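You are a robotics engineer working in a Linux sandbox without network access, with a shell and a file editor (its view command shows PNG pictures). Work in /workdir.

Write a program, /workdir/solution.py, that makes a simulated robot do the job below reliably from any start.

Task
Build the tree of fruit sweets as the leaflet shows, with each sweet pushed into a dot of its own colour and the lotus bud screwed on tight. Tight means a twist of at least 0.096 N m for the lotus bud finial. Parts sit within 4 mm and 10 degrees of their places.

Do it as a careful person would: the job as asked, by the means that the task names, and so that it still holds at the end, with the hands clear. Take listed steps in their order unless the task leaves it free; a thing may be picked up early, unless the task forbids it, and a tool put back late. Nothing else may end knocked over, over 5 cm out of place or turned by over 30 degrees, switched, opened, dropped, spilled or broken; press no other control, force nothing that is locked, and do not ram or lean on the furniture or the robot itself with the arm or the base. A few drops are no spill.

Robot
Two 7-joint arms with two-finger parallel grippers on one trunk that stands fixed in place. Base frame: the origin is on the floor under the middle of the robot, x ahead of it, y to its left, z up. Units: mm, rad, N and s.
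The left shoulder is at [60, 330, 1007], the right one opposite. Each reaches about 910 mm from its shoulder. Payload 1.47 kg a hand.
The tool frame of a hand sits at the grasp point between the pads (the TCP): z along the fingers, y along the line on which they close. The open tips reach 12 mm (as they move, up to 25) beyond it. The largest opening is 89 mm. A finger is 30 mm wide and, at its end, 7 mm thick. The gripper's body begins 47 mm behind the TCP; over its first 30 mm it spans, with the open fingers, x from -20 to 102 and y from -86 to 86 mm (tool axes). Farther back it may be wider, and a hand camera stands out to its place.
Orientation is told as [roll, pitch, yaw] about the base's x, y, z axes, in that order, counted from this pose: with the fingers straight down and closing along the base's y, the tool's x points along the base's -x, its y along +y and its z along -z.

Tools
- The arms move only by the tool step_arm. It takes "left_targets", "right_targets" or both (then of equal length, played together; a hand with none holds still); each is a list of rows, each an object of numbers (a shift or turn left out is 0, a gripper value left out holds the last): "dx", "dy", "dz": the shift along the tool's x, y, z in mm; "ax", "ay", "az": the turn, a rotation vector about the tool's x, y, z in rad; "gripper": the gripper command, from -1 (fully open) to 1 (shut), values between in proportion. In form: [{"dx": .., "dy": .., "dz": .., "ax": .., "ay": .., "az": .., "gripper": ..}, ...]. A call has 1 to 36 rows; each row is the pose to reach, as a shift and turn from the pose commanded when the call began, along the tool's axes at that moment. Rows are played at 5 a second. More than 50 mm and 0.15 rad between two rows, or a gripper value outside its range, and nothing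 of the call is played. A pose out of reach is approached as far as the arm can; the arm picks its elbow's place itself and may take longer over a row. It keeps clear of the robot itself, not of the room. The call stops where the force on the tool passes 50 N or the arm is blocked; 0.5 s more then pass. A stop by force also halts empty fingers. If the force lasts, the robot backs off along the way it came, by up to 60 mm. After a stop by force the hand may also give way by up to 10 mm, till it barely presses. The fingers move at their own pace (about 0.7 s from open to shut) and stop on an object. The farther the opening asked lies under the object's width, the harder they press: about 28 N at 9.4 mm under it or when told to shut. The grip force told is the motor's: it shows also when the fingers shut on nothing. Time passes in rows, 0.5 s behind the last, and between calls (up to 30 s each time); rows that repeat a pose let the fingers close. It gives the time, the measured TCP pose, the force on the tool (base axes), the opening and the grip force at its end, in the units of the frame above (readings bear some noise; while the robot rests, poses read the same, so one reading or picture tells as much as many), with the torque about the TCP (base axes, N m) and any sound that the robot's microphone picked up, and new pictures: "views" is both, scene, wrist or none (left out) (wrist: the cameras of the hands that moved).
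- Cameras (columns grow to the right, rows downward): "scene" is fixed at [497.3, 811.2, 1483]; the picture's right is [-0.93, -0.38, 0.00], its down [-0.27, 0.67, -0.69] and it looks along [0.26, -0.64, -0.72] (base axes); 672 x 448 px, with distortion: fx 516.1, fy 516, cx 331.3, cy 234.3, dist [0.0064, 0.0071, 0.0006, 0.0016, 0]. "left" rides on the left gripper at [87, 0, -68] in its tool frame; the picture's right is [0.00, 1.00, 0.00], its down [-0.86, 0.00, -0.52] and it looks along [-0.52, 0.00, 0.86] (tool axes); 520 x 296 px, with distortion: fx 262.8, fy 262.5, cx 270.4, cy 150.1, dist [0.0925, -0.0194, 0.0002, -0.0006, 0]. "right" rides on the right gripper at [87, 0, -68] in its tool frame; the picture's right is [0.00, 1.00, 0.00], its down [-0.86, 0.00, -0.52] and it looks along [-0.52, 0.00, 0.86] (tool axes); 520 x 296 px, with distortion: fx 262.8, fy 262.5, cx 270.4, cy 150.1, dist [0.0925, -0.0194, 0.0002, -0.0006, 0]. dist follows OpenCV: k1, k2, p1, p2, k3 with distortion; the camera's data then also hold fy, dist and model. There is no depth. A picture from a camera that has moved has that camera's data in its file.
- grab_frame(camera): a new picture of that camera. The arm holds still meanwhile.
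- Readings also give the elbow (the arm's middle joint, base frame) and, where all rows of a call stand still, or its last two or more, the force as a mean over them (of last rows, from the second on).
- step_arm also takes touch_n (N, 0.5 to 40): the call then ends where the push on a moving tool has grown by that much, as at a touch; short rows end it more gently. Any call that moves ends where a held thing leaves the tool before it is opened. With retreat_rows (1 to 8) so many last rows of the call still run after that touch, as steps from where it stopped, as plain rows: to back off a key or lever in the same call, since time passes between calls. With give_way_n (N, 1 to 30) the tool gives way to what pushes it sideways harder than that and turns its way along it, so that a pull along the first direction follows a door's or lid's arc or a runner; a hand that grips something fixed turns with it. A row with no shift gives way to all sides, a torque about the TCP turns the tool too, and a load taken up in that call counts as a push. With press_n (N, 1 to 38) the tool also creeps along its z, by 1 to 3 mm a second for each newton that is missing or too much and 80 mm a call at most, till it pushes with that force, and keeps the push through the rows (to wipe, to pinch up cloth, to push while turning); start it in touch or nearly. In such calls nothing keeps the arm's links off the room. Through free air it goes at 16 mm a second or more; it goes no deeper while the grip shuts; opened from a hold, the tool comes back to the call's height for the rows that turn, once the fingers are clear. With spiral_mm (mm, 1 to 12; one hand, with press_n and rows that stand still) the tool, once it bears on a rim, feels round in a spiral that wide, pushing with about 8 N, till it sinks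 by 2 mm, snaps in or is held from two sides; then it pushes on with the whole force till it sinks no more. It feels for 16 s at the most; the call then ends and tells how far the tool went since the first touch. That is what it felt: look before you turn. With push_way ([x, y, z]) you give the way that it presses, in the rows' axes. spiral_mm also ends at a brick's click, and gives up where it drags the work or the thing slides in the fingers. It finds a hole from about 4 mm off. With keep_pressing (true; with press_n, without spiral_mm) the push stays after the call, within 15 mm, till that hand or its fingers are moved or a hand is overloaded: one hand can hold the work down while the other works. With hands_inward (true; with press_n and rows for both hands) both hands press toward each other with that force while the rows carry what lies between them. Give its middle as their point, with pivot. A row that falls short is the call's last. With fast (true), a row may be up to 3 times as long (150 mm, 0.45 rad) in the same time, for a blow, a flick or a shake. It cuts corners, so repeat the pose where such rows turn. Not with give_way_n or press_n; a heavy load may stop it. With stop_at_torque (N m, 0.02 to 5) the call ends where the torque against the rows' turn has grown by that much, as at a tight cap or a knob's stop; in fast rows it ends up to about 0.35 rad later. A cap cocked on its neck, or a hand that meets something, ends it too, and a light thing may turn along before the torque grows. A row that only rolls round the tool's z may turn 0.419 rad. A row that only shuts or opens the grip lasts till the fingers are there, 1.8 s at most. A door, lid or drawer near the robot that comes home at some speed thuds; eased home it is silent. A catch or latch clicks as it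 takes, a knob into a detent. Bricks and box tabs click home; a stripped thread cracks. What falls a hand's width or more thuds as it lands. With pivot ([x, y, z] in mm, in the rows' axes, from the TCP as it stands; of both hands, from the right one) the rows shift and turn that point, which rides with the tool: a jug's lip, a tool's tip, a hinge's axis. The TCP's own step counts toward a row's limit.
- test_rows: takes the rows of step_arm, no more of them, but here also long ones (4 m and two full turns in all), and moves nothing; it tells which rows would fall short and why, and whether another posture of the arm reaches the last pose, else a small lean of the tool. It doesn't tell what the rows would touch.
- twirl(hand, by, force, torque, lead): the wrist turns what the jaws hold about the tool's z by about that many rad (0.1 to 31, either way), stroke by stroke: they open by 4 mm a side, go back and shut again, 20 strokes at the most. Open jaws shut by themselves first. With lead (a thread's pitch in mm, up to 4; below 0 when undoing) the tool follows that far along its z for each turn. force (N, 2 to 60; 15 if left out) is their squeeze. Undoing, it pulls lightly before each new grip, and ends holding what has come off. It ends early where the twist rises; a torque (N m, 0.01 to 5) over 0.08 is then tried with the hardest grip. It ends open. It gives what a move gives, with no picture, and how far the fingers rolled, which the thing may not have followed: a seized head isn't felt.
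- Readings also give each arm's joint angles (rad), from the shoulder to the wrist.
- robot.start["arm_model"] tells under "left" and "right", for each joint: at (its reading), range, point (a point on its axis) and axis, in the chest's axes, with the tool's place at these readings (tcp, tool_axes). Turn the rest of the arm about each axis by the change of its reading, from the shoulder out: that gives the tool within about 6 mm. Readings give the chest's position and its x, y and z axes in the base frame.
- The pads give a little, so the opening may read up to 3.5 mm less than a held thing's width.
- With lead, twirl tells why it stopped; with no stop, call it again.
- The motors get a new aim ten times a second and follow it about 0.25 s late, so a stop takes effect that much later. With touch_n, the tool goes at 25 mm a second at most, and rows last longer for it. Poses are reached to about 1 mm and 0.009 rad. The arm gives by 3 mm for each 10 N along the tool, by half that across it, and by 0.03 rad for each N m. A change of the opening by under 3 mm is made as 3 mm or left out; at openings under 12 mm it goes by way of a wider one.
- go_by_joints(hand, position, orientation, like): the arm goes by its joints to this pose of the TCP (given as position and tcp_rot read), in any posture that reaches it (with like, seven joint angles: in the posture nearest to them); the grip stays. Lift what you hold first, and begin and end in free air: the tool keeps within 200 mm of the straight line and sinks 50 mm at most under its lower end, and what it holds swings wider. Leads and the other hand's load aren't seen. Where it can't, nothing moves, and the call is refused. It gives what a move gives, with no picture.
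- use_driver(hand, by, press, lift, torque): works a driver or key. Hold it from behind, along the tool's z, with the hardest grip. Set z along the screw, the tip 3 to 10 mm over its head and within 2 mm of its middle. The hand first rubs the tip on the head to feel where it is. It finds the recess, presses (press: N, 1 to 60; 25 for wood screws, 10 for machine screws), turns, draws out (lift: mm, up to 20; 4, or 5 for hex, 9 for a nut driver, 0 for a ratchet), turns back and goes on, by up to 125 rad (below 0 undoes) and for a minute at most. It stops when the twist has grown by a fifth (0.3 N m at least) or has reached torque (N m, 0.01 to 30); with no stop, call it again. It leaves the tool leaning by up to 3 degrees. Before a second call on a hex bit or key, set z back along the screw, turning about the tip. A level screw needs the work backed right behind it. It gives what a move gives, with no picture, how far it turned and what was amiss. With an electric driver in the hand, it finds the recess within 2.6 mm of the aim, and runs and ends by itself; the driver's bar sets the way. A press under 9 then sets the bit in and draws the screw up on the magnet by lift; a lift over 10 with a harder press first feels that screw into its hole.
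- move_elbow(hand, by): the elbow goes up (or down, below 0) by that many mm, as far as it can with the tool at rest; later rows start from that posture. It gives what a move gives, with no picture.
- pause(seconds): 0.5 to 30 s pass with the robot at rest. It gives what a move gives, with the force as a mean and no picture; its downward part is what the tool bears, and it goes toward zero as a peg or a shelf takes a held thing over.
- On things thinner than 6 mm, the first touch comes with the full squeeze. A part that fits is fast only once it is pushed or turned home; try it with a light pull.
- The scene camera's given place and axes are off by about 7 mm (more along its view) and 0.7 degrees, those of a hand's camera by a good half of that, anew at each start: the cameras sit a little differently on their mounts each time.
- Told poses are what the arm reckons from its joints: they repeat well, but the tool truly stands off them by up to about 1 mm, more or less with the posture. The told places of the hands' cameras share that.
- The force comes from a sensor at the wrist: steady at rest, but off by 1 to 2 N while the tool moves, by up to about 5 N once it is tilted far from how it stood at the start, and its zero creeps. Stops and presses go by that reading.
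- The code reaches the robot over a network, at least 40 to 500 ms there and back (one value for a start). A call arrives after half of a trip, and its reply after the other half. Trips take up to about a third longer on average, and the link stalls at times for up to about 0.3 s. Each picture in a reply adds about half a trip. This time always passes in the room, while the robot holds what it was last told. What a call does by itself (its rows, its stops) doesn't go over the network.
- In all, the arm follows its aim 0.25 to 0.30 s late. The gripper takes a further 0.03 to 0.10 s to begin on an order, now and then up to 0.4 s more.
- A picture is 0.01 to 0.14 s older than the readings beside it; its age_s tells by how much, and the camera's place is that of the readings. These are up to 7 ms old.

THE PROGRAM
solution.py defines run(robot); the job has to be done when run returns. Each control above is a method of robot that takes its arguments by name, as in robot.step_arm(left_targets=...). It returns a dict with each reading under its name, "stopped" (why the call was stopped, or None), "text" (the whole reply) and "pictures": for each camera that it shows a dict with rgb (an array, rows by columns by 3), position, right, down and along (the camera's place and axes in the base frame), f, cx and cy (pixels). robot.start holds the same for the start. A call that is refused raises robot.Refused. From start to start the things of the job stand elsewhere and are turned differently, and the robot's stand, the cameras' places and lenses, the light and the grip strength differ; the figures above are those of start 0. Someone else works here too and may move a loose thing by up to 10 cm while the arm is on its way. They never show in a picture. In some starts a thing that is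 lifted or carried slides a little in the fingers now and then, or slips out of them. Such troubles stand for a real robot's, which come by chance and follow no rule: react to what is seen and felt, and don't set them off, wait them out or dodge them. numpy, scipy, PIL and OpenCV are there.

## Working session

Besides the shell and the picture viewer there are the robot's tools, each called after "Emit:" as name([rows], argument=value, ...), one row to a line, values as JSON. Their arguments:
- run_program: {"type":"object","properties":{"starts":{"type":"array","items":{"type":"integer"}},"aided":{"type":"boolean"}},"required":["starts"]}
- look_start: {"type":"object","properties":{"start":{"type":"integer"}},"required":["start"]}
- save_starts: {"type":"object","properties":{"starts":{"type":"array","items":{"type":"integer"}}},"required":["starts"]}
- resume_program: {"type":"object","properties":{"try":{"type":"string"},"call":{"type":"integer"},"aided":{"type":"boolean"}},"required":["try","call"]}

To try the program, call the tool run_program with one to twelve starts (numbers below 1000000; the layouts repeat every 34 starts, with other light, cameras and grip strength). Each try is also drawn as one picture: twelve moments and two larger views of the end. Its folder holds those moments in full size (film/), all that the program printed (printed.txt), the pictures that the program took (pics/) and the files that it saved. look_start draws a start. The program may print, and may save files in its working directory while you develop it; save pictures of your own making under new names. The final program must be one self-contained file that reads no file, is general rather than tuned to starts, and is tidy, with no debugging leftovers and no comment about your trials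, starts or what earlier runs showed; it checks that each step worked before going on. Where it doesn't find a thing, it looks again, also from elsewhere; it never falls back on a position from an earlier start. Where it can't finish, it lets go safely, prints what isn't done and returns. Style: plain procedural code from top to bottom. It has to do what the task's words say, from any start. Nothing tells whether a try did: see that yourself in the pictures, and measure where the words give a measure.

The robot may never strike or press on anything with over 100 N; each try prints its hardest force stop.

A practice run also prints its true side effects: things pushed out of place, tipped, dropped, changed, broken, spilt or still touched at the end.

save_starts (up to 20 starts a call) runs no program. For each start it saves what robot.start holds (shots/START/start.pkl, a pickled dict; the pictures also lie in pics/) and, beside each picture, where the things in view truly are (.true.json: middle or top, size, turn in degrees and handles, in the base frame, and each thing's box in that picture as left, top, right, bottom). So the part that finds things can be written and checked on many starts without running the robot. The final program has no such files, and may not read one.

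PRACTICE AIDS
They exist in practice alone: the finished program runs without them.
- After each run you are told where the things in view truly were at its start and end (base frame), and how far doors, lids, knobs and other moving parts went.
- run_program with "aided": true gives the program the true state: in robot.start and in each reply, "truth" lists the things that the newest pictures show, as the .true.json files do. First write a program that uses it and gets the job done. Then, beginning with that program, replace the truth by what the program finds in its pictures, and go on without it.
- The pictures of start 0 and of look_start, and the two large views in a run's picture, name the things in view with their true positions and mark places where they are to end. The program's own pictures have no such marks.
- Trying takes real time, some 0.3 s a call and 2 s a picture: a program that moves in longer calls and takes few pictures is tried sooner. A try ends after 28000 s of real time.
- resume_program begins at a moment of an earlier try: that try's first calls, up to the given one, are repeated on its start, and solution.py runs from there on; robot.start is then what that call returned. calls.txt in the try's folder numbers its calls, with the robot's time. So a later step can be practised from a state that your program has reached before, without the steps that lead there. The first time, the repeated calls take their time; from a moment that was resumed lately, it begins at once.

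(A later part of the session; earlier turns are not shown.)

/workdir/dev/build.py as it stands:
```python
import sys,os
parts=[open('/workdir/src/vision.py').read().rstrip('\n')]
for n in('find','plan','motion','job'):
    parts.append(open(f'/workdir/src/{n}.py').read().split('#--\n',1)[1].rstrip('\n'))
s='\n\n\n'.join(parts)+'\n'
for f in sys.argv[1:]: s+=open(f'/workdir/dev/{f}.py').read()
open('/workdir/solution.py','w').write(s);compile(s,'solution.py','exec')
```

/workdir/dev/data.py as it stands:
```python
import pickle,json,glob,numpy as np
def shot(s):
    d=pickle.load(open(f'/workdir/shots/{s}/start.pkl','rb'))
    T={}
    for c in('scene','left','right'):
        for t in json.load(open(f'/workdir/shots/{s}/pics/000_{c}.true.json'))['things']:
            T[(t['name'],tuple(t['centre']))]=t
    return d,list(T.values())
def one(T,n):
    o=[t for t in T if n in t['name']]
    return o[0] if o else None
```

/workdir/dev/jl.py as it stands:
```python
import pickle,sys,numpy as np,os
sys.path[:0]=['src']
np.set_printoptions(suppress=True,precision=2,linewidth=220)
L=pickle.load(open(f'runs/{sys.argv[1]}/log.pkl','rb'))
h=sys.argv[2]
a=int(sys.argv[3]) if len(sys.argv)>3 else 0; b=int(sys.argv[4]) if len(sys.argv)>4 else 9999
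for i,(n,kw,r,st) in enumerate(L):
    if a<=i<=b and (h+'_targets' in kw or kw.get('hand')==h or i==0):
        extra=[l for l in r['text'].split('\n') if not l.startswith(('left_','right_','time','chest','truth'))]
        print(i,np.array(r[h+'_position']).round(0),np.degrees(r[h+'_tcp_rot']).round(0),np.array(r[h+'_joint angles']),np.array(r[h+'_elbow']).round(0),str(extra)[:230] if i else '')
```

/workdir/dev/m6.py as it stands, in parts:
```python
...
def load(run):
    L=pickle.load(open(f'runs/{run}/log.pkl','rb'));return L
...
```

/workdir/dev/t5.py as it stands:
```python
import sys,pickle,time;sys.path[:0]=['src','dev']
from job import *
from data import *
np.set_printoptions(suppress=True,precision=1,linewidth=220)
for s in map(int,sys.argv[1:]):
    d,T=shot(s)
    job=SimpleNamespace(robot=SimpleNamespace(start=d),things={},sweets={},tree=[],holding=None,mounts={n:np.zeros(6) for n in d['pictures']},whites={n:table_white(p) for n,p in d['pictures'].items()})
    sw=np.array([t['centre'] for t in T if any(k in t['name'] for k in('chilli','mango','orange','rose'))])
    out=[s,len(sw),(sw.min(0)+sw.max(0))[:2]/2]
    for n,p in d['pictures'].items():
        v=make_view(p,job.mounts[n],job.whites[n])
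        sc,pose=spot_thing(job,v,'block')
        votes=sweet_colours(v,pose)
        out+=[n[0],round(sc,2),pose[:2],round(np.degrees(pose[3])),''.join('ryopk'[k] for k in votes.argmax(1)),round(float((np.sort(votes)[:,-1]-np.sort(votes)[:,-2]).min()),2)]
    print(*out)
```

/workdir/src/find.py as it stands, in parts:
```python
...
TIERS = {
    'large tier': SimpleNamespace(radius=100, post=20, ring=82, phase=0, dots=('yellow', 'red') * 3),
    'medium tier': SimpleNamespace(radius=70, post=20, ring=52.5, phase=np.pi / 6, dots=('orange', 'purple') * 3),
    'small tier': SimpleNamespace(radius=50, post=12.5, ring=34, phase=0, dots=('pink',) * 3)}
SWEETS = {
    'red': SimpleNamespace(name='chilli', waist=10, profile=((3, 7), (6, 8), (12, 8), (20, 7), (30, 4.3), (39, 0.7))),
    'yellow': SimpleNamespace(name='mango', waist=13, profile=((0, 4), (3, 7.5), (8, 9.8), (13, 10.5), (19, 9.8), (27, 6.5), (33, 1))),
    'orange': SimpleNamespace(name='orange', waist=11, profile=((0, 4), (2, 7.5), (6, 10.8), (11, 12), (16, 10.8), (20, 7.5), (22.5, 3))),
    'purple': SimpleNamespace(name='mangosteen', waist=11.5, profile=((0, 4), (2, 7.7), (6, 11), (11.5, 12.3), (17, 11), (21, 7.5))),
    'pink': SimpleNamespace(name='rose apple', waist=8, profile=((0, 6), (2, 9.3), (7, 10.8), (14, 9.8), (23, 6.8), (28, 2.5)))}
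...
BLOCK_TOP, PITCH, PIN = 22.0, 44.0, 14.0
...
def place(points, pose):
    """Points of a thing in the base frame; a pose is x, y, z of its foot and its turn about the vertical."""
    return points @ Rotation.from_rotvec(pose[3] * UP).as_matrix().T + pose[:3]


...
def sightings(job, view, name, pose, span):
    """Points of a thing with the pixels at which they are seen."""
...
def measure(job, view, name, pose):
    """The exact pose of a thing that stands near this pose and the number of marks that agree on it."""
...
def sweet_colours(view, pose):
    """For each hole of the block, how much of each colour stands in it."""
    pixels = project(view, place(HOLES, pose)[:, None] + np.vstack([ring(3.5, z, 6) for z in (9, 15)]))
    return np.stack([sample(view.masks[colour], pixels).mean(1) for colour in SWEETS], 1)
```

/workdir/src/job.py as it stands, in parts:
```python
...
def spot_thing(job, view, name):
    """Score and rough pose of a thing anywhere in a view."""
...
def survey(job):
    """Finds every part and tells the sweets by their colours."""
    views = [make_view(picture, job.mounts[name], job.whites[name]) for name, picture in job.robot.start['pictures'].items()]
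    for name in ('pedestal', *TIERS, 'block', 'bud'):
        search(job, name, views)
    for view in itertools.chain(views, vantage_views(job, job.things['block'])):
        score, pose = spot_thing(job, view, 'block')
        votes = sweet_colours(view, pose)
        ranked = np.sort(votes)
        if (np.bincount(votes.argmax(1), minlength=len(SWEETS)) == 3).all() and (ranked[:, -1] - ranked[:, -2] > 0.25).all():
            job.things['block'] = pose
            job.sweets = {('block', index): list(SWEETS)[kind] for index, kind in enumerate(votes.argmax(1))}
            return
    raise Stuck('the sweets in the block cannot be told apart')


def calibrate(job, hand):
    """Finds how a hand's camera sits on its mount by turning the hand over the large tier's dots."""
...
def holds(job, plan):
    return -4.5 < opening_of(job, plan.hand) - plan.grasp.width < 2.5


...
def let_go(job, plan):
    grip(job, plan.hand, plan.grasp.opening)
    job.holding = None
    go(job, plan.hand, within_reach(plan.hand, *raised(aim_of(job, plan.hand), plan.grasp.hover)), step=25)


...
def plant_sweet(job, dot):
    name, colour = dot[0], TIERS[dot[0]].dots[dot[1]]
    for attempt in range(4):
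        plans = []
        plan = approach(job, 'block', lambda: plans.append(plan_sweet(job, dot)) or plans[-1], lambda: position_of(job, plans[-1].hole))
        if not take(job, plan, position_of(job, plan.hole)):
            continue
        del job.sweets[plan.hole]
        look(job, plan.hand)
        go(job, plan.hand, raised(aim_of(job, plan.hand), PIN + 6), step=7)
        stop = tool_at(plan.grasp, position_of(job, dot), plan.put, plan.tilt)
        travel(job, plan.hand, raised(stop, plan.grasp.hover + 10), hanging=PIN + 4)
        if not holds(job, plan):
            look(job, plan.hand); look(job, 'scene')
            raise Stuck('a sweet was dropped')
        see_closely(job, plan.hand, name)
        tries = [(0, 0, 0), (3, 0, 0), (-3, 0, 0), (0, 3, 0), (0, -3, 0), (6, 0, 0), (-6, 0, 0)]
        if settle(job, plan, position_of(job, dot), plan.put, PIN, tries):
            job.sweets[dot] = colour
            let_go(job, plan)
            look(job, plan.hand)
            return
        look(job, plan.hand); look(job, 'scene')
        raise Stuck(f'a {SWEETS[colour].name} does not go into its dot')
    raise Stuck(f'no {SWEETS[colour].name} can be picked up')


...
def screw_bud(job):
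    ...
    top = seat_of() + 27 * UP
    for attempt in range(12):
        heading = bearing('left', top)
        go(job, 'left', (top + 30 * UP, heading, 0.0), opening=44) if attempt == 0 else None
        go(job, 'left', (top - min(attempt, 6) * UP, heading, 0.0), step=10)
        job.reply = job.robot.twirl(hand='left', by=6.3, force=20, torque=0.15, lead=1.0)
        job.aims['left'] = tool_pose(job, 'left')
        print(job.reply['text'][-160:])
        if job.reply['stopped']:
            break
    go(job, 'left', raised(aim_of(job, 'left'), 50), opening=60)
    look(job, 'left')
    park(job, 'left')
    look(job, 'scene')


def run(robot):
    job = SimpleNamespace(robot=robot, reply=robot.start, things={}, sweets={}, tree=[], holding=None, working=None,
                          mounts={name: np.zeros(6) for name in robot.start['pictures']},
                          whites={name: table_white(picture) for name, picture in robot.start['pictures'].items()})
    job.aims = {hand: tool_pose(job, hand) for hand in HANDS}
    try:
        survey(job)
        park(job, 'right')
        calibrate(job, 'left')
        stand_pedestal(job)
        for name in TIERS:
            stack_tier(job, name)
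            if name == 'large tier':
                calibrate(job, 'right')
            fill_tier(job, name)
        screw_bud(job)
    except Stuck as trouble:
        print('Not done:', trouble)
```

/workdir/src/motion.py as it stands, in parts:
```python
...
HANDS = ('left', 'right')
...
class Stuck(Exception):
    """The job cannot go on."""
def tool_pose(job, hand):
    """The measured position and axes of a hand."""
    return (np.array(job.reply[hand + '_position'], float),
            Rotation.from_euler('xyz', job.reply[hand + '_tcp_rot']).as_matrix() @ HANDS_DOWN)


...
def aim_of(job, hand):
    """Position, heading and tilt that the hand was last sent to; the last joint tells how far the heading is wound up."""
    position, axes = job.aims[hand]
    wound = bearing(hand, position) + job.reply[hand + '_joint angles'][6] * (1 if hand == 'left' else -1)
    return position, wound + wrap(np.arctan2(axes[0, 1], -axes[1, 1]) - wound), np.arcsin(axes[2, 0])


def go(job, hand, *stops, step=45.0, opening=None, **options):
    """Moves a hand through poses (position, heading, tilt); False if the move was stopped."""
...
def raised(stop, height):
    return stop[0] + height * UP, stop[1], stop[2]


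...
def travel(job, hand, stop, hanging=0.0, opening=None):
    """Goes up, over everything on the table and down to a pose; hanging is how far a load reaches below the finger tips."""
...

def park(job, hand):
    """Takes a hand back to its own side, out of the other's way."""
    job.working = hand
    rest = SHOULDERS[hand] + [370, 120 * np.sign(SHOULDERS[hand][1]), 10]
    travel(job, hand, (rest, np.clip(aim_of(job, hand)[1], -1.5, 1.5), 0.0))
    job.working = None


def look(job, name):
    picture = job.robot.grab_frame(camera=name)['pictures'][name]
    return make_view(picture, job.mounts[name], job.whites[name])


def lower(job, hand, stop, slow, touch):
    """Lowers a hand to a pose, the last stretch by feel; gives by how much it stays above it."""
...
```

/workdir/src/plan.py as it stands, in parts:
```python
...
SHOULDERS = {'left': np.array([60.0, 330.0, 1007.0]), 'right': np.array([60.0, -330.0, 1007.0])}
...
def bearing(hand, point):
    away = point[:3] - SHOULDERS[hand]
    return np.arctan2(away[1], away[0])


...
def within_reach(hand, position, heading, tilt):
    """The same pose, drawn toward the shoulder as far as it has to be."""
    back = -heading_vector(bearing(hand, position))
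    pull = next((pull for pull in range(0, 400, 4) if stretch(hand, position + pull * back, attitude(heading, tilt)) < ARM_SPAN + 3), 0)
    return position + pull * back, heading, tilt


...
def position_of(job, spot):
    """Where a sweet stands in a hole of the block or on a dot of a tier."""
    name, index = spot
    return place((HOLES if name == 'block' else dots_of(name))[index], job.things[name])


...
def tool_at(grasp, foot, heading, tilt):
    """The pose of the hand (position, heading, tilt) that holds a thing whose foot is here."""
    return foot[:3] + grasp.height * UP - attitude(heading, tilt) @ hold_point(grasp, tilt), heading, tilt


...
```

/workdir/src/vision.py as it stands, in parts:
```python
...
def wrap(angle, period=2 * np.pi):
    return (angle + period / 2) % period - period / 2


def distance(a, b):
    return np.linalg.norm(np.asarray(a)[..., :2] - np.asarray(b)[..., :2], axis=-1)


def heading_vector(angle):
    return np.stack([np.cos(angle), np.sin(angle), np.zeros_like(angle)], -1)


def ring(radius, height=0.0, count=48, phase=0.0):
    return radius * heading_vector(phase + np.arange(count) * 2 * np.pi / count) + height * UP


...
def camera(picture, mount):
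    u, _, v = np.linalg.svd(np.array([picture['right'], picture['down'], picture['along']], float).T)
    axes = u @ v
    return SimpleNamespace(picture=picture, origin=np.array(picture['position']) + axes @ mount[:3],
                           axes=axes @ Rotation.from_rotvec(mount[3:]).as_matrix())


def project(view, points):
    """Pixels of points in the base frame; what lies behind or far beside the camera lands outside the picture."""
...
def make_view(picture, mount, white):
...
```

```bash
cd /workdir && python dev/jl.py 010_start9 left; head -30 runs/010_start5/printed.txt | cut -c1-200
```

```text
0 [ 408.  219. 1084.] [0. 0. 0.] [ 0.92 -0.44 -0.48  2.08 -0.2   1.46 -2.64] [  29.  411. 1292.] 
2 [752. 442. 870.] [-0.  0. 52.] [ 0.1   1.07 -0.64  0.81  0.56  1.4  -2.59] [ 339.  334. 1111.] ["left joints allow a turn about the tool's z of: [0.524, -5.76]"]
4 [752. 442. 870.] [ -0.   0. 120.] [ 0.14  1.12 -0.81  0.78  0.71  1.44 -1.43] [ 342.  327. 1103.] ["left joints allow a turn about the tool's z of: [1.745, -4.538]"]
6 [752. 442. 870.] [  -0.   -0. -171.] [ 0.16  1.14 -0.87  0.77  0.78  1.46 -0.25] [ 343.  324. 1099.] ["left joints allow a turn about the tool's z of: [2.967, -3.316]"]
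8 [752. 442. 870.] [   0.    0. -102.] [ 0.19  1.18 -1.    0.77  0.9   1.5   0.93] [ 345.  319. 1093.] ["left joints allow a turn about the tool's z of: [4.189, -2.094]"]
10 [593. 245. 837.] [ -0.   0. 171.] [ 1.05  0.67 -1.04  1.89  0.69  0.99 -0.45] [ 200.  175. 1219.] ["left joints allow a turn about the tool's z of: [2.967, -3.665]"]
12 [597. 248. 814.] [  0.   0. 171.] [ 1.    0.71 -0.99  1.89  0.73  0.96 -0.48] [ 211.  174. 1210.] ["left joints allow a turn about the tool's z of: [2.967, -3.665]"]
13 [596. 248. 765.] [ -0.  -0. 171.] [ 0.95  0.79 -0.89  1.89  0.8   0.87 -0.52] [ 228.  167. 1191.] ["left joints allow a turn about the tool's z of: [3.665, -3.665]"]
14 [597. 248. 765.] [ -0.   0. 171.] [ 0.95  0.79 -0.89  1.89  0.8   0.87 -0.52] [ 228.  167. 1191.] ["left joints allow a turn about the tool's z of: [3.665, -3.665]"]
15 [616. 352. 780.] [   0.    0. -178.] [ 0.77  0.82 -0.95  1.82  0.82  0.95 -0.52] [ 259.  198. 1184.] ["left joints allow a turn about the tool's z of: [3.665, -3.665]"]
16 [616. 352. 766.] [   0.    0. -178.] [ 0.75  0.84 -0.92  1.82  0.84  0.92 -0.53] [ 264.  197. 1178.] ["left joints allow a turn about the tool's z of: [3.665, -3.665]"]
17 [616. 352. 766.] [   0.    0. -178.] [ 0.75  0.84 -0.92  1.82  0.84  0.92 -0.53] [ 264.  197. 1178.] ["left joints allow a turn about the tool's z of: [3.665, -3.665]"]
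18 [616. 352. 835.] [   0.    0. -178.] [ 0.82  0.73 -1.04  1.81  0.73  1.04 -0.47] [ 241.  203. 1206.] ["left joints allow a turn about the tool's z of: [2.967, -3.665]"]
20 [757. 188. 854.] [  0.   5. 150.] [ 0.54  1.07 -0.75  0.93  0.71  1.28 -0.59] [ 315.  219. 1113.] ["left joints allow a turn about the tool's z of: [2.618, -3.665]"]
22 [754. 191. 855.] [   0.    5. -168.] [ 0.61  1.1  -0.89  0.96  0.78  1.29  0.12] [ 309.  204. 1110.] ["left joints allow a turn about the tool's z of: [3.316, -2.967]"]
24 [754. 191. 832.] [   0.    5. -170.] [ 0.62  1.12 -0.87  1.    0.78  1.24  0.08] [ 310.  201. 1105.] ["left joints allow a turn about the tool's z of: [3.316, -2.967]"]
25 [754. 190. 800.] [  -0.    5. -170.] [ 0.62  1.16 -0.84  1.01  0.79  1.18  0.07] [ 313.  198. 1092.] ["left joints allow a turn about the tool's z of: [3.316, -2.967]"]
26 [754. 194. 800.] [  -1.    5. -170.] [ 0.62  1.16 -0.84  1.01  0.79  1.18  0.07] [ 313.  198. 1093.] ["left joints allow a turn about the tool's z of: [3.316, -2.967]"]
27 [754. 191. 802.] [  -0.    4. -170.] [ 0.62  1.15 -0.84  1.01  0.79  1.19  0.07] [ 313.  199. 1094.] ["left joints allow a turn about the tool's z of: [3.316, -2.967]"]
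28 [577. 185. 811.] [  0.   4. 164.] [ 1.16  0.64 -0.97  1.99  0.74  0.81 -0.49] [ 179.  165. 1224.] ["left joints allow a turn about the tool's z of: [3.665, -3.84]"]
29 [577. 184. 800.] [  0.   4. 164.] [ 1.14  0.66 -0.94  1.99  0.76  0.8  -0.5 ] [ 183.  163. 1220.] ["left joints allow a turn about the tool's z of: [3.665, -3.84]"]
30 [577. 184. 802.] [ -0.   5. 164.] [ 1.15  0.65 -0.95  2.    0.76  0.79 -0.5 ] [ 182.  163. 1222.] ["left joints allow a turn about the tool's z of: [3.665, -3.84]"]
31 [577. 184. 856.] [ -0.   5. 164.] [ 1.23  0.56 -1.06  1.98  0.65  0.88 -0.43] [ 162.  178. 1241.] ["left joints allow a turn about the tool's z of: [2.967, -3.84]"]
32 [576. 184. 854.] [  0.   0. 164.] [ 1.17  0.61 -1.03  1.9   0.62  1.   -0.42] [ 175.  173. 1232.] ["left joints allow a turn about the tool's z of: [2.967, -3.665]"]
34 [770. 446. 837.] [   0.    9. -162.] [ 0.29  1.1  -0.89  1.06  0.83  1.14 -0.18] [ 336.  289. 1109.] ["left joints allow a turn about the tool's z of: [3.316, -3.316]"]
36 [770. 447. 815.] [  -0.    9. -162.] [ 0.31  1.15 -0.91  1.07  0.88  1.12 -0.2 ] [ 340.  285. 1099.] ["left joints allow a turn about the tool's z of: [3.316, -3.316]"]
37 [771. 446. 767.] [   0.    9. -162.] [ 0.3   1.21 -0.86  1.08  0.9   1.03 -0.21] [ 345.  284. 1079.] ["left joints allow a turn about the tool's z of: [3.316, -3.316]"]
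38 [771. 446. 767.] [   0.    9. -162.] [ 0.3   1.21 -0.86  1.08  0.9   1.03 -0.21] [ 345.  284. 1079.] ["left joints allow a turn about the tool's z of: [3.316, -3.316]"]
39 [772. 446. 779.] [   0.   10. -162.] [ 0.3   1.19 -0.86  1.09  0.89  1.04 -0.21] [ 344.  284. 1085.] ["left joints allow a turn about the tool's z of: [3.316, -3.316]"]
41 [578. 179. 850.] [  0.   9. 153.] [ 1.21  0.5  -1.01  2.05  0.69  0.75 -0.67] [ 160.  190. 1250.] ["left joints allow a turn about the tool's z of: [2.618, -4.014]"]
43 [579. 179. 836.] [  0.   9. 153.] [ 1.18  0.53 -0.97  2.05  0.72  0.73 -0.69] [ 166.  186. 1245.] ["left joints allow a turn about the tool's z of: [2.618, -4.014]"]
44 [578. 180. 818.] [  0.   9. 153.] [ 1.15  0.56 -0.93  2.06  0.75  0.7  -0.71] [ 173.  181. 1239.] ["left joints allow a turn about the tool's z of: [3.491, -4.014]", "stopped in row 9 (left hand): the force on the tool changed by as much as was asked; the commanded pose now lies on the row's line, as far along as the tool got"
45 [578. 180. 818.] [  0.   9. 153.] [ 1.15  0.56 -0.93  2.06  0.75  0.7  -0.71] [ 173.  182. 1239.] ["left joints allow a turn about the tool's z of: [3.491, -4.014]"]
46 [579. 180. 888.] [  0.   9. 153.] [ 1.27  0.44 -1.09  2.02  0.59  0.83 -0.59] [ 148.  204. 1262.] ["left joints allow a turn about the tool's z of: [2.618, -4.014]"]
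48 [ 429.  449. 1018.] [ -0.   0. 154.] [ 1.91  0.45 -2.36  2.19  0.32  1.29 -1.06] [  64.  229. 1287.] ["left joints allow a turn about the tool's z of: [2.094, -4.887]"]
58 [ 597. -117.  829.] [ -0.   5. 166.] [ 1.18  1.12 -0.94  1.07  0.83  1.23  0.12] [ 205.   90. 1107.] ["left joints allow a turn about the tool's z of: [3.491, -2.967]"]
60 [ 598. -124.  808.] [ -0.   5. 166.] [ 1.16  1.16 -0.91  1.03  0.84  1.21  0.14] [ 210.   88. 1094.] ["left joints allow a turn about the tool's z of: [3.491, -2.967]"]
61 [ 598. -124.  770.] [ -0.   5. 166.] [ 1.15  1.21 -0.88  1.04  0.85  1.14  0.13] [ 213.   85. 1079.] ["left joints allow a turn about the tool's z of: [3.665, -2.967]"]
62 [ 599. -124.  771.] [  0.   4. 166.] [ 1.14  1.21 -0.87  1.03  0.85  1.16  0.13] [ 215.   86. 1079.] ["left joints allow a turn about the tool's z of: [3.665, -2.967]"]
64 [ 599. -124.  790.] [  0.   4. 166.] [ 1.14  1.18 -0.88  1.03  0.84  1.19  0.14] [ 215.   89. 1088.] ["left joints allow a turn about the tool's z of: [3.665, -2.967]"]
65 [656. 204. 885.] [  0.   5. 168.] [ 1.    0.79 -1.08  1.6   0.78  1.13 -0.46] [ 220.  164. 1195.] ["left joints allow a turn about the tool's z of: [2.967, -3.665]"]
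67 [656. 203. 832.] [  0.   5. 168.] [ 0.99  0.86 -1.02  1.65  0.85  1.04 -0.5 ] [ 229.  154. 1177.] ["left joints allow a turn about the tool's z of: [3.491, -3.665]"]
68 [655. 203. 816.] [  0.   5. 168.] [ 0.97  0.88 -0.99  1.65  0.87  1.01 -0.5 ] [ 234.  153. 1171.] ["left joints allow a turn about the tool's z of: [3.665, -3.665]"]
69 [655. 203. 816.] [  0.   5. 168.] [ 0.98  0.88 -0.99  1.66  0.87  1.01 -0.5 ] [ 234.  153. 1171.] ["left joints allow a turn about the tool's z of: [3.491, -3.665]"]
70 [655. 203. 874.] [  0.   5. 168.] [ 1.    0.79 -1.05  1.62  0.78  1.1  -0.45] [ 221.  164. 1194.] ["left joints allow a turn about the tool's z of: [2.967, -3.665]"]
72 [ 554. -121.  828.] [  0.   0. 121.] [ 1.2   1.   -0.8   1.18  0.7   1.23 -0.62] [ 192.   95. 1134.] ["left joints allow a turn about the tool's z of: [2.618, -3.84]"]
74 [ 554. -120.  806.] [  0.   0. 121.] [ 1.2   1.02 -0.78  1.2   0.71  1.18 -0.63] [ 193.   92. 1127.] ["left joints allow a turn about the tool's z of: [2.793, -3.84]"]
75 [ 554. -120.  769.] [  0.   0. 120.] [ 1.18  1.07 -0.74  1.21  0.72  1.12 -0.64] [ 197.   88. 1113.] ["left joints allow a turn about the tool's z of: [2.967, -3.84]"]
76 [ 554. -120.  769.] [  0.   0. 120.] [ 1.18  1.07 -0.74  1.21  0.72  1.12 -0.64] [ 197.   88. 1113.] ["left joints allow a turn about the tool's z of: [2.967, -3.84]"]
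78 [ 554. -120.  789.] [  0.   0. 120.] [ 1.19  1.04 -0.75  1.21  0.7   1.15 -0.63] [ 196.   91. 1122.] ["left joints allow a turn about the tool's z of: [2.967, -3.84]"]
79 [594. 261. 884.] [  0.  -0. 173.] [ 1.12  0.67 -1.19  1.85  0.69  1.12 -0.45] [ 190.  175. 1226.] ["left joints allow a turn about the tool's z of: [2.967, -3.665]"]
81 [596. 260. 833.] [  0.   0. 173.] [ 1.06  0.72 -1.09  1.89  0.76  1.01 -0.49] [ 204.  168. 1210.] ["left joints allow a turn about the tool's z of: [2.967, -3.665]"]
82 [597. 259. 814.] [  0.   0. 173.] [ 1.04  0.76 -1.07  1.89  0.81  0.99 -0.52] [ 211.  162. 1201.] ["left joints allow a turn about the tool's z of: [2.967, -3.665]"]
83 [597. 260. 812.] [  0.  -0. 172.] [ 1.03  0.77 -1.06  1.88  0.81  1.   -0.53] [ 213.  163. 1200.] ["left joints allow a turn about the tool's z of: [2.967, -3.665]"]
84 [596. 260. 872.] [  0.  -0. 172.] [ 1.1   0.69 -1.17  1.84  0.71  1.11 -0.48] [ 195.  172. 1220.] ["left joints allow a turn about the tool's z of: [2.967, -3.665]"]
86 [561. -32. 828.] [ -0.  -0. 127.] [ 1.24  0.85 -0.85  1.51  0.68  1.1  -0.68] [ 175.  113. 1175.] ["left joints allow a turn about the tool's z of: [3.142, -3.84]"]
88 [561. -32. 806.] [ -0.   0. 127.] [ 1.23  0.87 -0.82  1.52  0.69  1.06 -0.69] [ 179.  110. 1168.] ["left joints allow a turn about the tool's z of: [3.142, -3.84]"]
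89 [561. -33. 769.] [  0.  -0. 127.] [ 1.21  0.94 -0.79  1.51  0.75  1.02 -0.71] [ 186.  101. 1150.] ["left joints allow a turn about the tool's z of: [3.142, -3.84]"]
90 [561. -33. 769.] [  0.  -0. 127.] [ 1.21  0.94 -0.79  1.51  0.75  1.02 -0.71] [ 186.  101. 1150.] ["left joints allow a turn about the tool's z of: [3.142, -3.84]"]
92 [561. -33. 789.] [  0.  -0. 127.] [ 1.22  0.91 -0.81  1.51  0.72  1.04 -0.7 ] [ 183.  106. 1159.] ["left joints allow a turn about the tool's z of: [3.142, -3.84]"]
93 [634. 123. 884.] [ -0.   0. 160.] [ 1.06  0.81 -1.02  1.49  0.71  1.24 -0.41] [ 213.  150. 1188.] ["left joints allow a turn about the tool's z of: [2.967, -3.665]"]
95 [634. 121. 832.] [ -0.   0. 160.] [ 1.04  0.87 -0.95  1.54  0.76  1.13 -0.43] [ 220.  142. 1173.] ["left joints allow a turn about the tool's z of: [2.967, -3.665]"]
96 [634. 121. 814.] [  0.   0. 160.] [ 1.04  0.9  -0.95  1.55  0.79  1.11 -0.45] [ 223.  137. 1164.] ["left joints allow a turn about the tool's z of: [3.491, -3.665]"]
97 [634. 122. 813.] [  0.   0. 160.] [ 1.04  0.91 -0.95  1.55  0.79  1.11 -0.45] [ 224.  137. 1164.] ["left joints allow a turn about the tool's z of: [3.491, -3.665]"]
98 [634. 122. 871.] [  0.   0. 160.] [ 1.05  0.82 -0.99  1.51  0.71  1.2  -0.4 ] [ 214.  149. 1186.] ["left joints allow a turn about the tool's z of: [2.967, -3.665]"]
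100 [647. -84. 831.] [  0.   9. 162.] [ 1.09  1.11 -0.9   1.07  0.83  1.13 -0.02] [ 225.  103. 1107.] ["left joints allow a turn about the tool's z of: [3.491, -3.142]"]
102 [646. -85. 809.] [  0.   9. 162.] [ 1.09  1.14 -0.88  1.08  0.84  1.09 -0.03] [ 226.  101. 1099.] ["left joints allow a turn about the tool's z of: [3.491, -3.142]"]
103 [647. -84. 771.] [  0.   9. 162.] [ 1.07  1.19 -0.84  1.09  0.85  1.03 -0.04] [ 230.   98. 1083.] ["left joints allow a turn about the tool's z of: [3.491, -3.142]"]
104 [647. -84. 771.] [  0.   9. 162.] [ 1.07  1.19 -0.84  1.09  0.85  1.03 -0.04] [ 230.   98. 1083.] ["left joints allow a turn about the tool's z of: [3.491, -3.142]"]
106 [647. -84. 792.] [  0.   9. 162.] [ 1.08  1.16 -0.85  1.09  0.83  1.06 -0.03] [ 228.  100. 1093.] ["left joints allow a turn about the tool's z of: [3.491, -3.142]"]
107 [518. 237. 886.] [  0.  10. 169.] [ 1.74  0.4  -1.58  2.31  0.61  0.75 -0.44] [  93.  209. 1277.] ["left joints allow a turn about the tool's z of: [3.84, -3.84]"]
109 [519. 238. 834.] [ -0.   9. 169.] [ 1.49  0.43 -1.28  2.34  0.71  0.63 -0.51] [ 121.  200. 1268.] ["left joints allow a turn about the tool's z of: [2.967, -3.84]"]
110 [520. 239. 816.] [ -0.   9. 169.] [ 1.4   0.45 -1.18  2.34  0.77  0.59 -0.55] [ 133.  194. 1262.] ["left joints allow a turn about the tool's z of: [2.967, -3.84]"]
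111 [520. 239. 816.] [ -0.   9. 169.] [ 1.4   0.45 -1.18  2.34  0.77  0.59 -0.55] [ 133.  195. 1262.] ["left joints allow a turn about the tool's z of: [2.967, -3.84]"]
112 [519. 239. 874.] [  0.   9. 169.] [ 1.67  0.36 -1.5   2.32  0.58  0.7  -0.42] [ 102.  219. 1280.] ["left joints allow a turn about the tool's z of: [2.967, -3.84]"]
114 [ 431.  450. 1016.] [  0.   0. 168.] [ 1.86  0.46 -2.33  2.19  0.35  1.3  -0.82] [  69.  225. 1285.] ["left joints allow a turn about the tool's z of: [2.443, -4.538]"]
> survey real 0
> search pedestal real 1
  = [723. 134. 720.   0.]
> search large tier real 1
  = [798.  371.  720.    0.1]
> search medium tier real 3
  = [ 795.  -118.   720.     0.1]
> search small tier real 3
  = [603.  341.  720.   -0.2]
> search block real 4
  = [ 633.  -106.   720.     0.1]
> search bud real 5
  = [627. 485. 720.   0.]
  #1 7.1 r 23 [ 554.2 -136.6  930.1] [  -0.1   28.7 -158.8] F [-0.1, -0.3, 0.6] T 0.02 w 88.8 0.1  
  #2 look right
  #3 10.9 r 12 [ 633.  -140.9  929.9] [ -0.2  -0.2 -89.8] F [-0.3, 0.3, 0.2] T 0.0 w 88.8 0.1  
  #4 look right
  #5 14.6 r 10 [ 429.3 -449.9 1016.2] [ -0.1   0.2 -93.8] F [-0.2, -0.2, -0.1] T 0.0 w 88.8 0.0  
  #6 20.0 l 23 [ 619.8  292.2 1019.8] [  0.   26.5 163.3] F [0.4, 0.0, 0.1] T -0.01 w 88.8 0.1  
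  #7 21.5 l 3 [ 634.7  303.7 1019.3] [  0.   28.4 177.3] F [0.2, 0.0, -0.1] T 0.0 w 88.8 0.1  
  #8 look left
  #9 25.1 l 11 [ 708.   333.7 1019.6] [  0.    0.  108.8] F [0.1, -0.1, -0.1] T -0.01 w 88.8 0.1  
  #10 look left
  #11 28.2 l 8 [ 430.1  450.5 1017.5] [  0.    0.1 108.9] F [0.0, -0.1, 0.1] T 0.0 w 88.8 0.0  
  #12 31.5 r 11 [ 641.1 -110.6 1020. ] [   0.1   28.7 -159.4] F [-0.3, 0.2, 0.5] T -0.02 w 88.8 0.1  
  #13 look right
  #14 35.3 r 12 [ 686.  -126.6 1020.3] [  0.   -0.2 -90.6] F [-0.3, -0.3, 0.7] T -0.01 w 88.8 0.1  
  #15 look right
  #16 39.0 r 11 [ 429.9 -450.4 1016.8] [  0.2   0.  -94. ] F [-0.7, 0.3, 0.5] T 0.0 w 88.8 0.0  
  #17 41.9 l 10 [ 639.8  108.8 1020. ] [  0.3  28.6 159.1] F [0.2, 0.0, 0.4] T -0.01 w 88.8 0.0  
```

```bash
cd /workdir && ls runs/010_start5/pics | head -40 | tr '\n' ' '; cat dev/mont.py; python - <<'EOF'
import pickle,sys,numpy as np,cv2
sys.path[:0]=['src']
from job import *
L=pickle.load(open('runs/010_start5/log.pkl','rb'))
ims=[L[i][2]['pictures'][L[i][1]['camera']]['rgb'] for i in (2,4,30,32,34,36)]
m=np.vstack([np.hstack(ims[k:k+2]) for k in (0,2,4)])
cv2.imwrite('v/a.png',cv2.resize(m[...,::-1],None,fx=1.4,fy=1.4))
print(L[-1][3]['whites'])
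EOF
```

```text
000_left.json 000_left.png 000_right.json 000_right.png 000_scene.json 000_scene.png 003_right.json 003_right.png 005_right.json 005_right.png 011_left.json 011_left.png 014_left.json 014_left.png 018_right.json 018_right.png 020_right.json 020_right.png 024_left.json 024_left.png 027_left.json 027_left.png 029_left.json 029_left.png 032_left.json 032_left.png 036_right.json 036_right.png 040_left.json 040_left.png 042_left.json 042_left.png 045_left.json 045_left.png 047_left.json 047_left.png 051_left.json 051_left.png 054_left.json 054_left.png import sys
from PIL import Image, ImageDraw
# usage: mont.py out scale cols files...
out,scale,cols=sys.argv[1],float(sys.argv[2]),int(sys.argv[3]); fs=sys.argv[4:]
ims=[Image.open(f).convert('RGB') for f in fs]
w=int(max(i.width for i in ims)*scale);h=int(max(i.height for i in ims)*scale)
W=Image.new('RGB',(w*cols,h*((len(ims)+cols-1)//cols)))
for k,(i,f) in enumerate(zip(ims,fs)):
    i=i.resize((int(i.width*scale),int(i.height*scale)),Image.BICUBIC)
    ImageDraw.Draw(i).text((3,3),f.split('/')[-1],fill=(255,255,0))
    W.paste(i,((k%cols)*w,(k//cols)*h))
W.save(out)
{'scene': array([110., 110., 101.]), 'right': array([131., 127., 114.]), 'left': array([121., 118., 105.])}
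```

View /workdir/v/a.png

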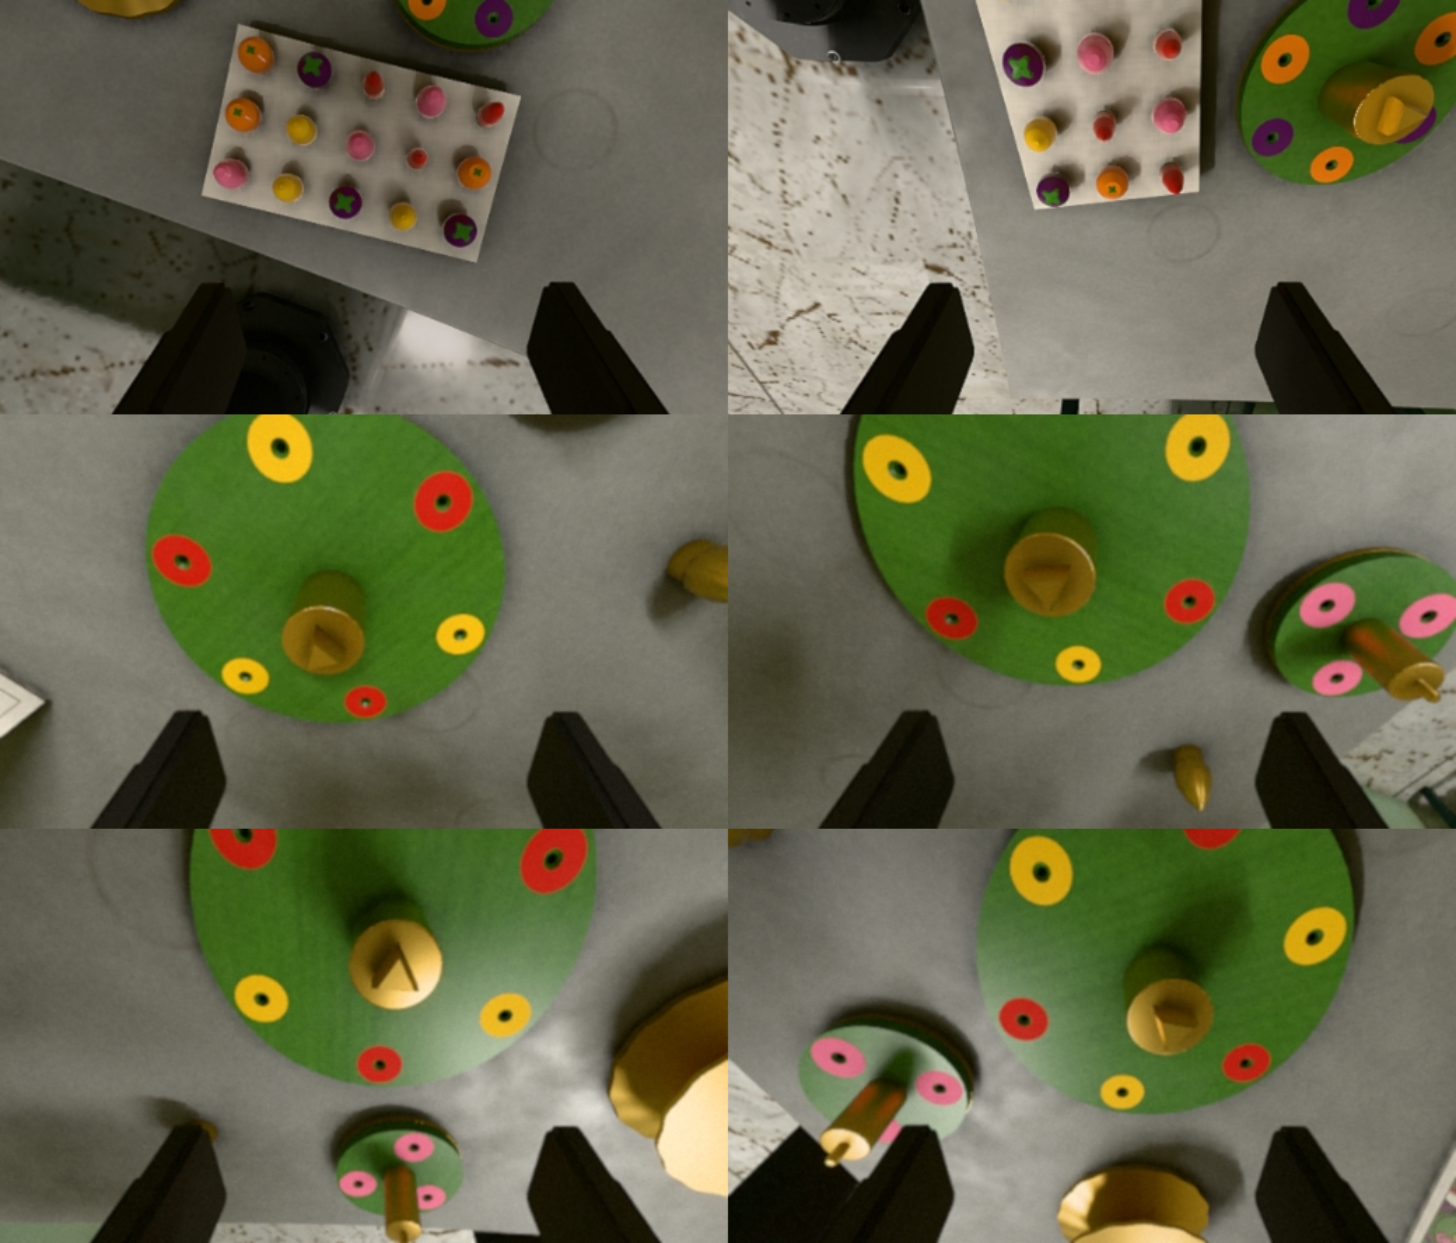

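```bash
cd /workdir && cat > dev/t6.py <<'EOF'
import pickle,sys,numpy as np,cv2
sys.path[:0]=['src']
from job import *
import job as J
np.set_printoptions(suppress=True,precision=1,linewidth=220)
L=pickle.load(open(f'runs/{sys.argv[1]}/log.pkl','rb'))
idx=list(map(int,sys.argv[2:]))
st=L[idx[0]][3]; hand=L[idx[0]][1]['camera']
job=SimpleNamespace(**st)
pictures=[L[i][2]['pictures'][hand] for i in idx]
seen=[]
for k,picture in enumerate(pictures):
  for part in TIERS:
    view = make_view(picture, job.mounts[hand], job.whites[hand])
    score, pose = spot_thing(job, view, part)
    print(k,part,round(score,2),pose,job.things[part],end=' ')
    if score > 0.3 and distance(pose, job.things[part]) < 45:
        pose, agreed = measure(job, view, part, pose)
        s=sightings(job, view, part, pose, 2.5)
        print(pose,agreed,len(s),end='')
        seen += [(picture, part, point, pixel) for point, pixel in s if agreed > 1]
    print()
parts = sorted({part for _, part, _, _ in seen})
def unpack(x):
    return x[:6] * [5, 5, 5, 0.008, 0.008, 0.008], {
        part: job.things[part] + np.insert(x[6 + 3 * k:9 + 3 * k], 2, 0) * [40, 40, 0, 0.5] for k, part in enumerate(parts)}
def errors(x):
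    mount, poses = unpack(x)
    views = {id(picture): camera(picture, mount) for picture in pictures}
    return np.r_[np.ravel([project(views[id(picture)], place(point, poses[part])) - pixel
                           for picture, part, point, pixel in seen]), 0.4 * x]
fit = least_squares(errors, np.zeros(6 + 3 * len(parts)), loss='soft_l1', f_scale=0.6)
print(fit.x); print(np.hypot(*fit.fun[:2 * len(seen)].reshape(-1, 2).T))
EOF
python dev/t6.py 010_start5 30 32 34 36;  python dev/t6.py 010_start1 3 5 7 9
```

```text
0 large tier 0.88 [795. 362. 720.  -0.] [798.  371.  720.    0.1] [792.9 361.7 720.   -0. ] 0 6
0 medium tier 0.12 [810.  386.  720.    0.4] [ 795.  -118.   720.     0.1] 
0 small tier 0.14 [735. 362. 720.  -1.] [603.  341.  720.   -0.2] 
1 large tier 0.68 [792. 365. 720.  -0.] [798.  371.  720.    0.1] [793.2 363.1 720.   -0. ] 0 5
1 medium tier 0.11 [648.  353.  720.    0.6] [ 795.  -118.   720.     0.1] 
1 small tier 0.77 [597.  344.  720.   -0.2] [603.  341.  720.   -0.2] [598.1 342.5 720.   -0.2] 3 3
2 large tier 0.54 [789. 365. 720.  -0.] [798.  371.  720.    0.1] [790.2 361.7 720.   -0. ] 1 4
2 medium tier 0.1 [753.  359.  720.    0.2] [ 795.  -118.   720.     0.1] 
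2 small tier 0.7 [594.  347.  720.   -0.3] [603.  341.  720.   -0.2] [596.2 343.5 720.   -0.3] 2 2
3 large tier 0.74 [792. 362. 720.  -0.] [798.  371.  720.    0.1] [789.7 363.2 720.   -0. ] 1 5
3 medium tier 0.12 [738.  233.  720.   -0.4] [ 795.  -118.   720.     0.1] 
3 small tier 0.41 [600.  332.  720.   -0.2] [603.  341.  720.   -0.2] [594.9 341.8 720.   -0.2] 2 2
[ 0.1 -0.5  1.4 -0.3  0.4  0.2 -0.   0.  -0.1]
[0.1 0.2 0.1 0.1 0.1 0.1 0.1]
0 large tier 0.95 [795.  374.  720.    0.1] [804.  377.  720.    0.1] [795.9 372.7 720.    0.1] 6 6
0 medium tier 0.11 [762.  350.  720.    0.1] [858. -58. 720.  -0.] 
0 small tier 0.14 [741. 368. 720.   1.] [618. 317. 720.   0.] 
1 large tier 0.74 [795.  377.  720.    0.1] [804.  377.  720.    0.1] [796.7 374.  720.    0.1] 5 5
1 medium tier 0.12 [660.  341.  720.    0.8] [858. -58. 720.  -0.] 
1 small tier 0.67 [618. 320. 720.   0.] [618. 317. 720.   0.] [617.2 318.1 720.    0. ] 2 2
2 large tier 0.63 [795.  374.  720.    0.1] [804.  377.  720.    0.1] [796.  376.2 720.    0.1] 4 4
2 medium tier 0.1 [759.  395.  720.   -0.8] [858. -58. 720.  -0.] 
2 small tier 0.66 [615.  323.  720.   -0.2] [618. 317. 720.   0.] [616.1 319.1 720.    0. ] 3 3
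3 large tier 0.68 [795.  374.  720.    0.1] [804.  377.  720.    0.1] [794.8 375.9 720.    0.1] 5 5
3 medium tier 0.13 [759.  245.  720.   -0.1] [858. -58. 720.  -0.] 
3 small tier 0.33 [624.  371.  720.   -0.3] [618. 317. 720.   0.] 
[ 0.1  0.1  0.6  0.1  0.4  0.2 -0.2 -0.1  0.  -0.   0.  -0. ]
[0.3 0.2 0.2 0.1 0.1 0.3 0.2 0.1 0.1 0.1 0.3 0.2 0.2 0.4 0.1 0.1 0.  0.2 0.1 0.4 0.4 0.3 0.1 0.  0.2]
```

```bash
cd /workdir && python - <<'EOF'
p='src/motion.py'; s=open(p).read()
s=s.replace("""        if job.reply['stopped']:
            job.aims[hand] = reached, turned
            return False
""","""        if job.reply['stopped'] or np.linalg.norm(reached - position) > 6:
            job.aims[hand] = reached, turned
            return False
""")
a=s.index('def park'); b=s.index('def look')
s=s[:a]+'''def park(job, hand):
    """Takes a hand back to its own side, out of the other's way, with the elbow up."""
    side = np.sign(SHOULDERS[hand][1])
    rest = SHOULDERS[hand] + [470, 170 * side, 40]
    if job.working == hand:
        travel(job, hand, (rest, aim_of(job, hand)[1], 0.0))
    heading = bearing(hand, rest)
    job.reply = job.robot.go_by_joints(hand=hand, position=rest.tolist(), orientation=[0.0, 0.0, wrap(heading + np.pi)],
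                                       like=[-side * heading, 0.2, 0.0, 1.6, 0.0, 1.4, 0.0])
    job.aims[hand] = tool_pose(job, hand)
    job.working = None


'''+s[b:]
open(p,'w').write(s)
p='src/find.py'; s=open(p).read()
s=s.replace("np.vstack([ring(3.5, z, 6) for z in (9, 15)]))","np.vstack([ring(radius, 11, 12) for radius in (3, 6, 8)]))")
open(p,'w').write(s)
p='src/job.py'; s=open(p).read()
s=s.replace("(ranked[:, -1] - ranked[:, -2] > 0.25).all()","(ranked[:, -1] > 0.15 + 1.5 * ranked[:, -2]).all()")
s=s.replace("""                pose, agreed = measure(job, view, part, pose)
                seen += [(picture, part, point, pixel) for point, pixel in sightings(job, view, part, pose, 2.5) if agreed > 1]""",
"""                pose = measure(job, view, part, pose)[0]
                seen += [(picture, part, point, pixel) for point, pixel in sightings(job, view, part, pose, 4)]""")
s=s.replace("""    for name in ('pedestal', *TIERS, 'block', 'bud'):
        search""","""    for hand in HANDS:
        park(job, hand)
    for name in ('pedestal', *TIERS, 'block', 'bud'):
        search""")
s=s.replace("""        park(job, 'right')
        calibrate(job, 'left')""","""        calibrate(job, 'left')""")
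s=s.replace("""            look(job, plan.hand); look(job, 'scene')
            raise Stuck('a sweet was dropped')
""","""            print('DROPPED', colour)
            look(job, plan.hand); look(job, 'scene')
            job.holding = None
            for spot in (aim_of(job, plan.hand)[0], job.things[name]):
                for turn, tilt, back in ((0, 0.5, 85), (1.2, 0, 35)):
                    heading = bearing(plan.hand, spot) + turn
                    travel(job, plan.hand, within_reach(plan.hand, np.r_[spot[:2], 1000] - back * heading_vector(heading), heading, tilt), opening=89)
                    look(job, plan.hand)
            return
""")
s=s.replace("""        raise Stuck(f'a {SWEETS[colour].name} does not go into its dot')""","""        print('NOT IN', colour)
        let_go(job, plan)
        look(job, plan.hand)
        return""")
s=s.replace("""        go(job, plan.hand, raised(aim_of(job, plan.hand), PIN + 6), step=7)
        stop = tool_at(plan.grasp, position_of(job, dot), plan.put, plan.tilt)
        travel(job, plan.hand, raised(stop, plan.grasp.hover + 10), hanging=PIN + 4)
""","""        go(job, plan.hand, raised(aim_of(job, plan.hand), PIN + 6), step=7)
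        stop = tool_at(plan.grasp, position_of(job, dot), plan.put, plan.tilt)
        if holds(job, plan):
            travel(job, plan.hand, raised(stop, plan.grasp.hover + 10), hanging=PIN + 4)
""")
open(p,'w').write(s)
p='dev/t5.py'; s=open(p).read()
s=s.replace("(np.sort(votes)[:,-1]-np.sort(votes)[:,-2])","(np.sort(votes)[:,-1]-1.5*np.sort(votes)[:,-2])")
open(p,'w').write(s)
EOF
(python dev/t5.py $(seq 0 16) > /tmp/a.txt &  python dev/t5.py $(seq 17 33) > /tmp/b.txt; wait); cat /tmp/a.txt /tmp/b.txt | sed 's/pypykorkyorkrpo/OK/g; s/\[[^]]*\]//g' | tr '\n' ';'; python dev/build.py wrap
```

```text
0 12  s 1.02  3 kykykorkyorrrko -0.08 r 0.97  3 OK 0.46 l 0.87  3 ypykyrkyoykrpoy 0.0;1 12  s 1.01  -4 kykykorryorkrko -0.23 r 1.0  -4 OK 0.48 l 0.78  -4 ypykyrkyoykrpoy -0.05;2 12  s 0.99  -4 kykykorryorrrko -0.08 r 0.99  -7 OK 0.52 l 0.82  -4 ykykyrkyyykrryr -0.01;3 12  s 1.01  3 rykykorryorrrko -0.09 r 1.0  3 OK 0.59 l 0.9  3 rpykyrkyoykrpoy 0.0;4 12  s 1.01  6 kykykorryorrrko -0.05 r 1.01  6 OK 0.01 l 0.9  6 ypykyrkyoykrkyy 0.01;5 12  s 1.01  10 kykykorkyorkrpo -0.18 r 0.88  6 pypyrorkyrrkrpo 0.0 l 0.91  6 OK 0.13;6 12  s 0.99  3 OK 0.26 r 0.97  3 OK 0.59 l 0.92  3 OK 0.05;7 12  s 0.98  -1 OK 0.41 r 1.0  -4 OK 0.36 l 0.79  -90 yyyyykooryyykrr -0.08;8 12  s 1.01  10 OK 0.56 r 1.0  6 OK 0.65 l 0.95  10 OK -0.11;9 12  s 1.01  -4 kykykorryorkrko -0.04 r 0.99  -4 OK 0.51 l 0.93  -4 OK -0.16;10 12  s 1.01  -4 pykykorkyorkrko -0.17 r 0.95  -4 OK 0.45 l 0.8  -1 rypykorkyorkrpo 0.0;11 12  s 1.02  6 kykykorryorkrpo -0.24 r 1.01  6 OK 0.65 l 0.92  10 kypykorkyorkrpo 0.12;12 12  s 1.01  3 kykykorkyorrrko -0.08 r 1.0  3 OK 0.68 l 0.92  3 ypykyrkyoykrpoy 0.08;13 12  s 1.01  -7 kykykorkyorkrko -0.06 r 0.93  -11 OK 0.3 l 0.87  -7 ypykyrkyoykrpry 0.0;14 12  s 0.85  -11 rpyprrorkyrrkrp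 0.0 r 0.94  -14 OK 0.39 l 0.82  -11 ykyrryoyrypoyyy 0.0;15 12  s 1.01  -1 kykykorryorkrpo -0.19 r 0.96  -4 OK 0.35 l 0.92  3 ypykyrkyoykrpoy 0.13;16 12  s 0.98  3 pypykorkyorkrko 0.15 r 0.98  3 OK 0.35 l 0.9  3 ykykyrkyoykryoy -0.05;17 12  s 1.01  3 kykyrorryorrrko 0.08 r 1.0  3 OK 0.02 l 0.91  3 pykykorryorkryo -0.14;18 12  s 1.01  -4 OK 0.56 r 0.99  -7 OK 0.39 l 0.9  -4 ypykyrkyoykrpoy 0.09;19 12  s 1.01  3 kykykorryorrrko 0.11 r 1.01  3 OK 0.35 l 0.91  3 ypykyrkyoykrpoy -0.1;20 12  s 1.02  3 kykykorkyorrrko -0.12 r 0.98  -1 OK 0.34 l 0.9  3 kypykorkyorkrko -0.13;21 12  s 0.98  -4 OK 0.28 r 0.99  -4 OK 0.23 l 0.85  -7 ypykyrkyoykrpyy -0.02;22 12  s 1.01  -1 pykykorkyorkrpo -0.2 r 0.93  -1 OK 0.18 l 0.93  -1 OK 0.05;23 12  s 1.01  -1 kykykorkyorkrko -0.17 r 0.97  -1 OK 0.26 l 0.8  -1 rykykorkyorkrko -0.01;24 12  s 1.0  -11 OK 0.4 r 0.97  -14 OK 0.43 l 0.94  -11 OK 0.41;25 12  s 1.02  -4 pypykorkyorkrko -0.22 r 0.99  -1 OK 0.62 l 0.79  -4 rkykyrryoykrpor -0.14;26 12  s 1.0  -7 pykykorryorkrko -0.21 r 0.96  -7 OK 0.2 l 0.93  -4 ypykyrkyoykrpoy 0.24;27 12  s 0.99  -4 pypykorkyorkrko -0.06 r 0.99  -1 OK 0.7 l 0.93  -1 pypykorkyorkypo 0.04;28 12  s 1.0  6 OK 0.69 r 0.99  6 OK 0.44 l 0.94  6 OK -0.06;29 12  s 0.97  -7 OK 0.3 r 0.98  -7 OK 0.07 l 0.87  -11 ykykyrkyoykrkor -0.08;30 12  s 0.99  -11 pykykorryorkrko 0.01 r 0.89  -7 pypykorkyrrkrpr 0.0 l 0.95  -7 OK 0.0;31 12  s 1.0  -4 ykykyrkyoykrkoy -0.21 r 0.92  -4 pypykorkyorkryo 0.01 l 0.94  -1 OK 0.27;32 12  s 0.97  -4 kykykorryorrrpo -0.2 r 0.96  -7 OK 0.43 l 0.89  -7 ykykyrkyoykrpyy -0.02;33 12  s 0.98  -7 OK 0.58 r 0.99  -7 OK 0.71 l 0.89  -7 OK 0.39;
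```

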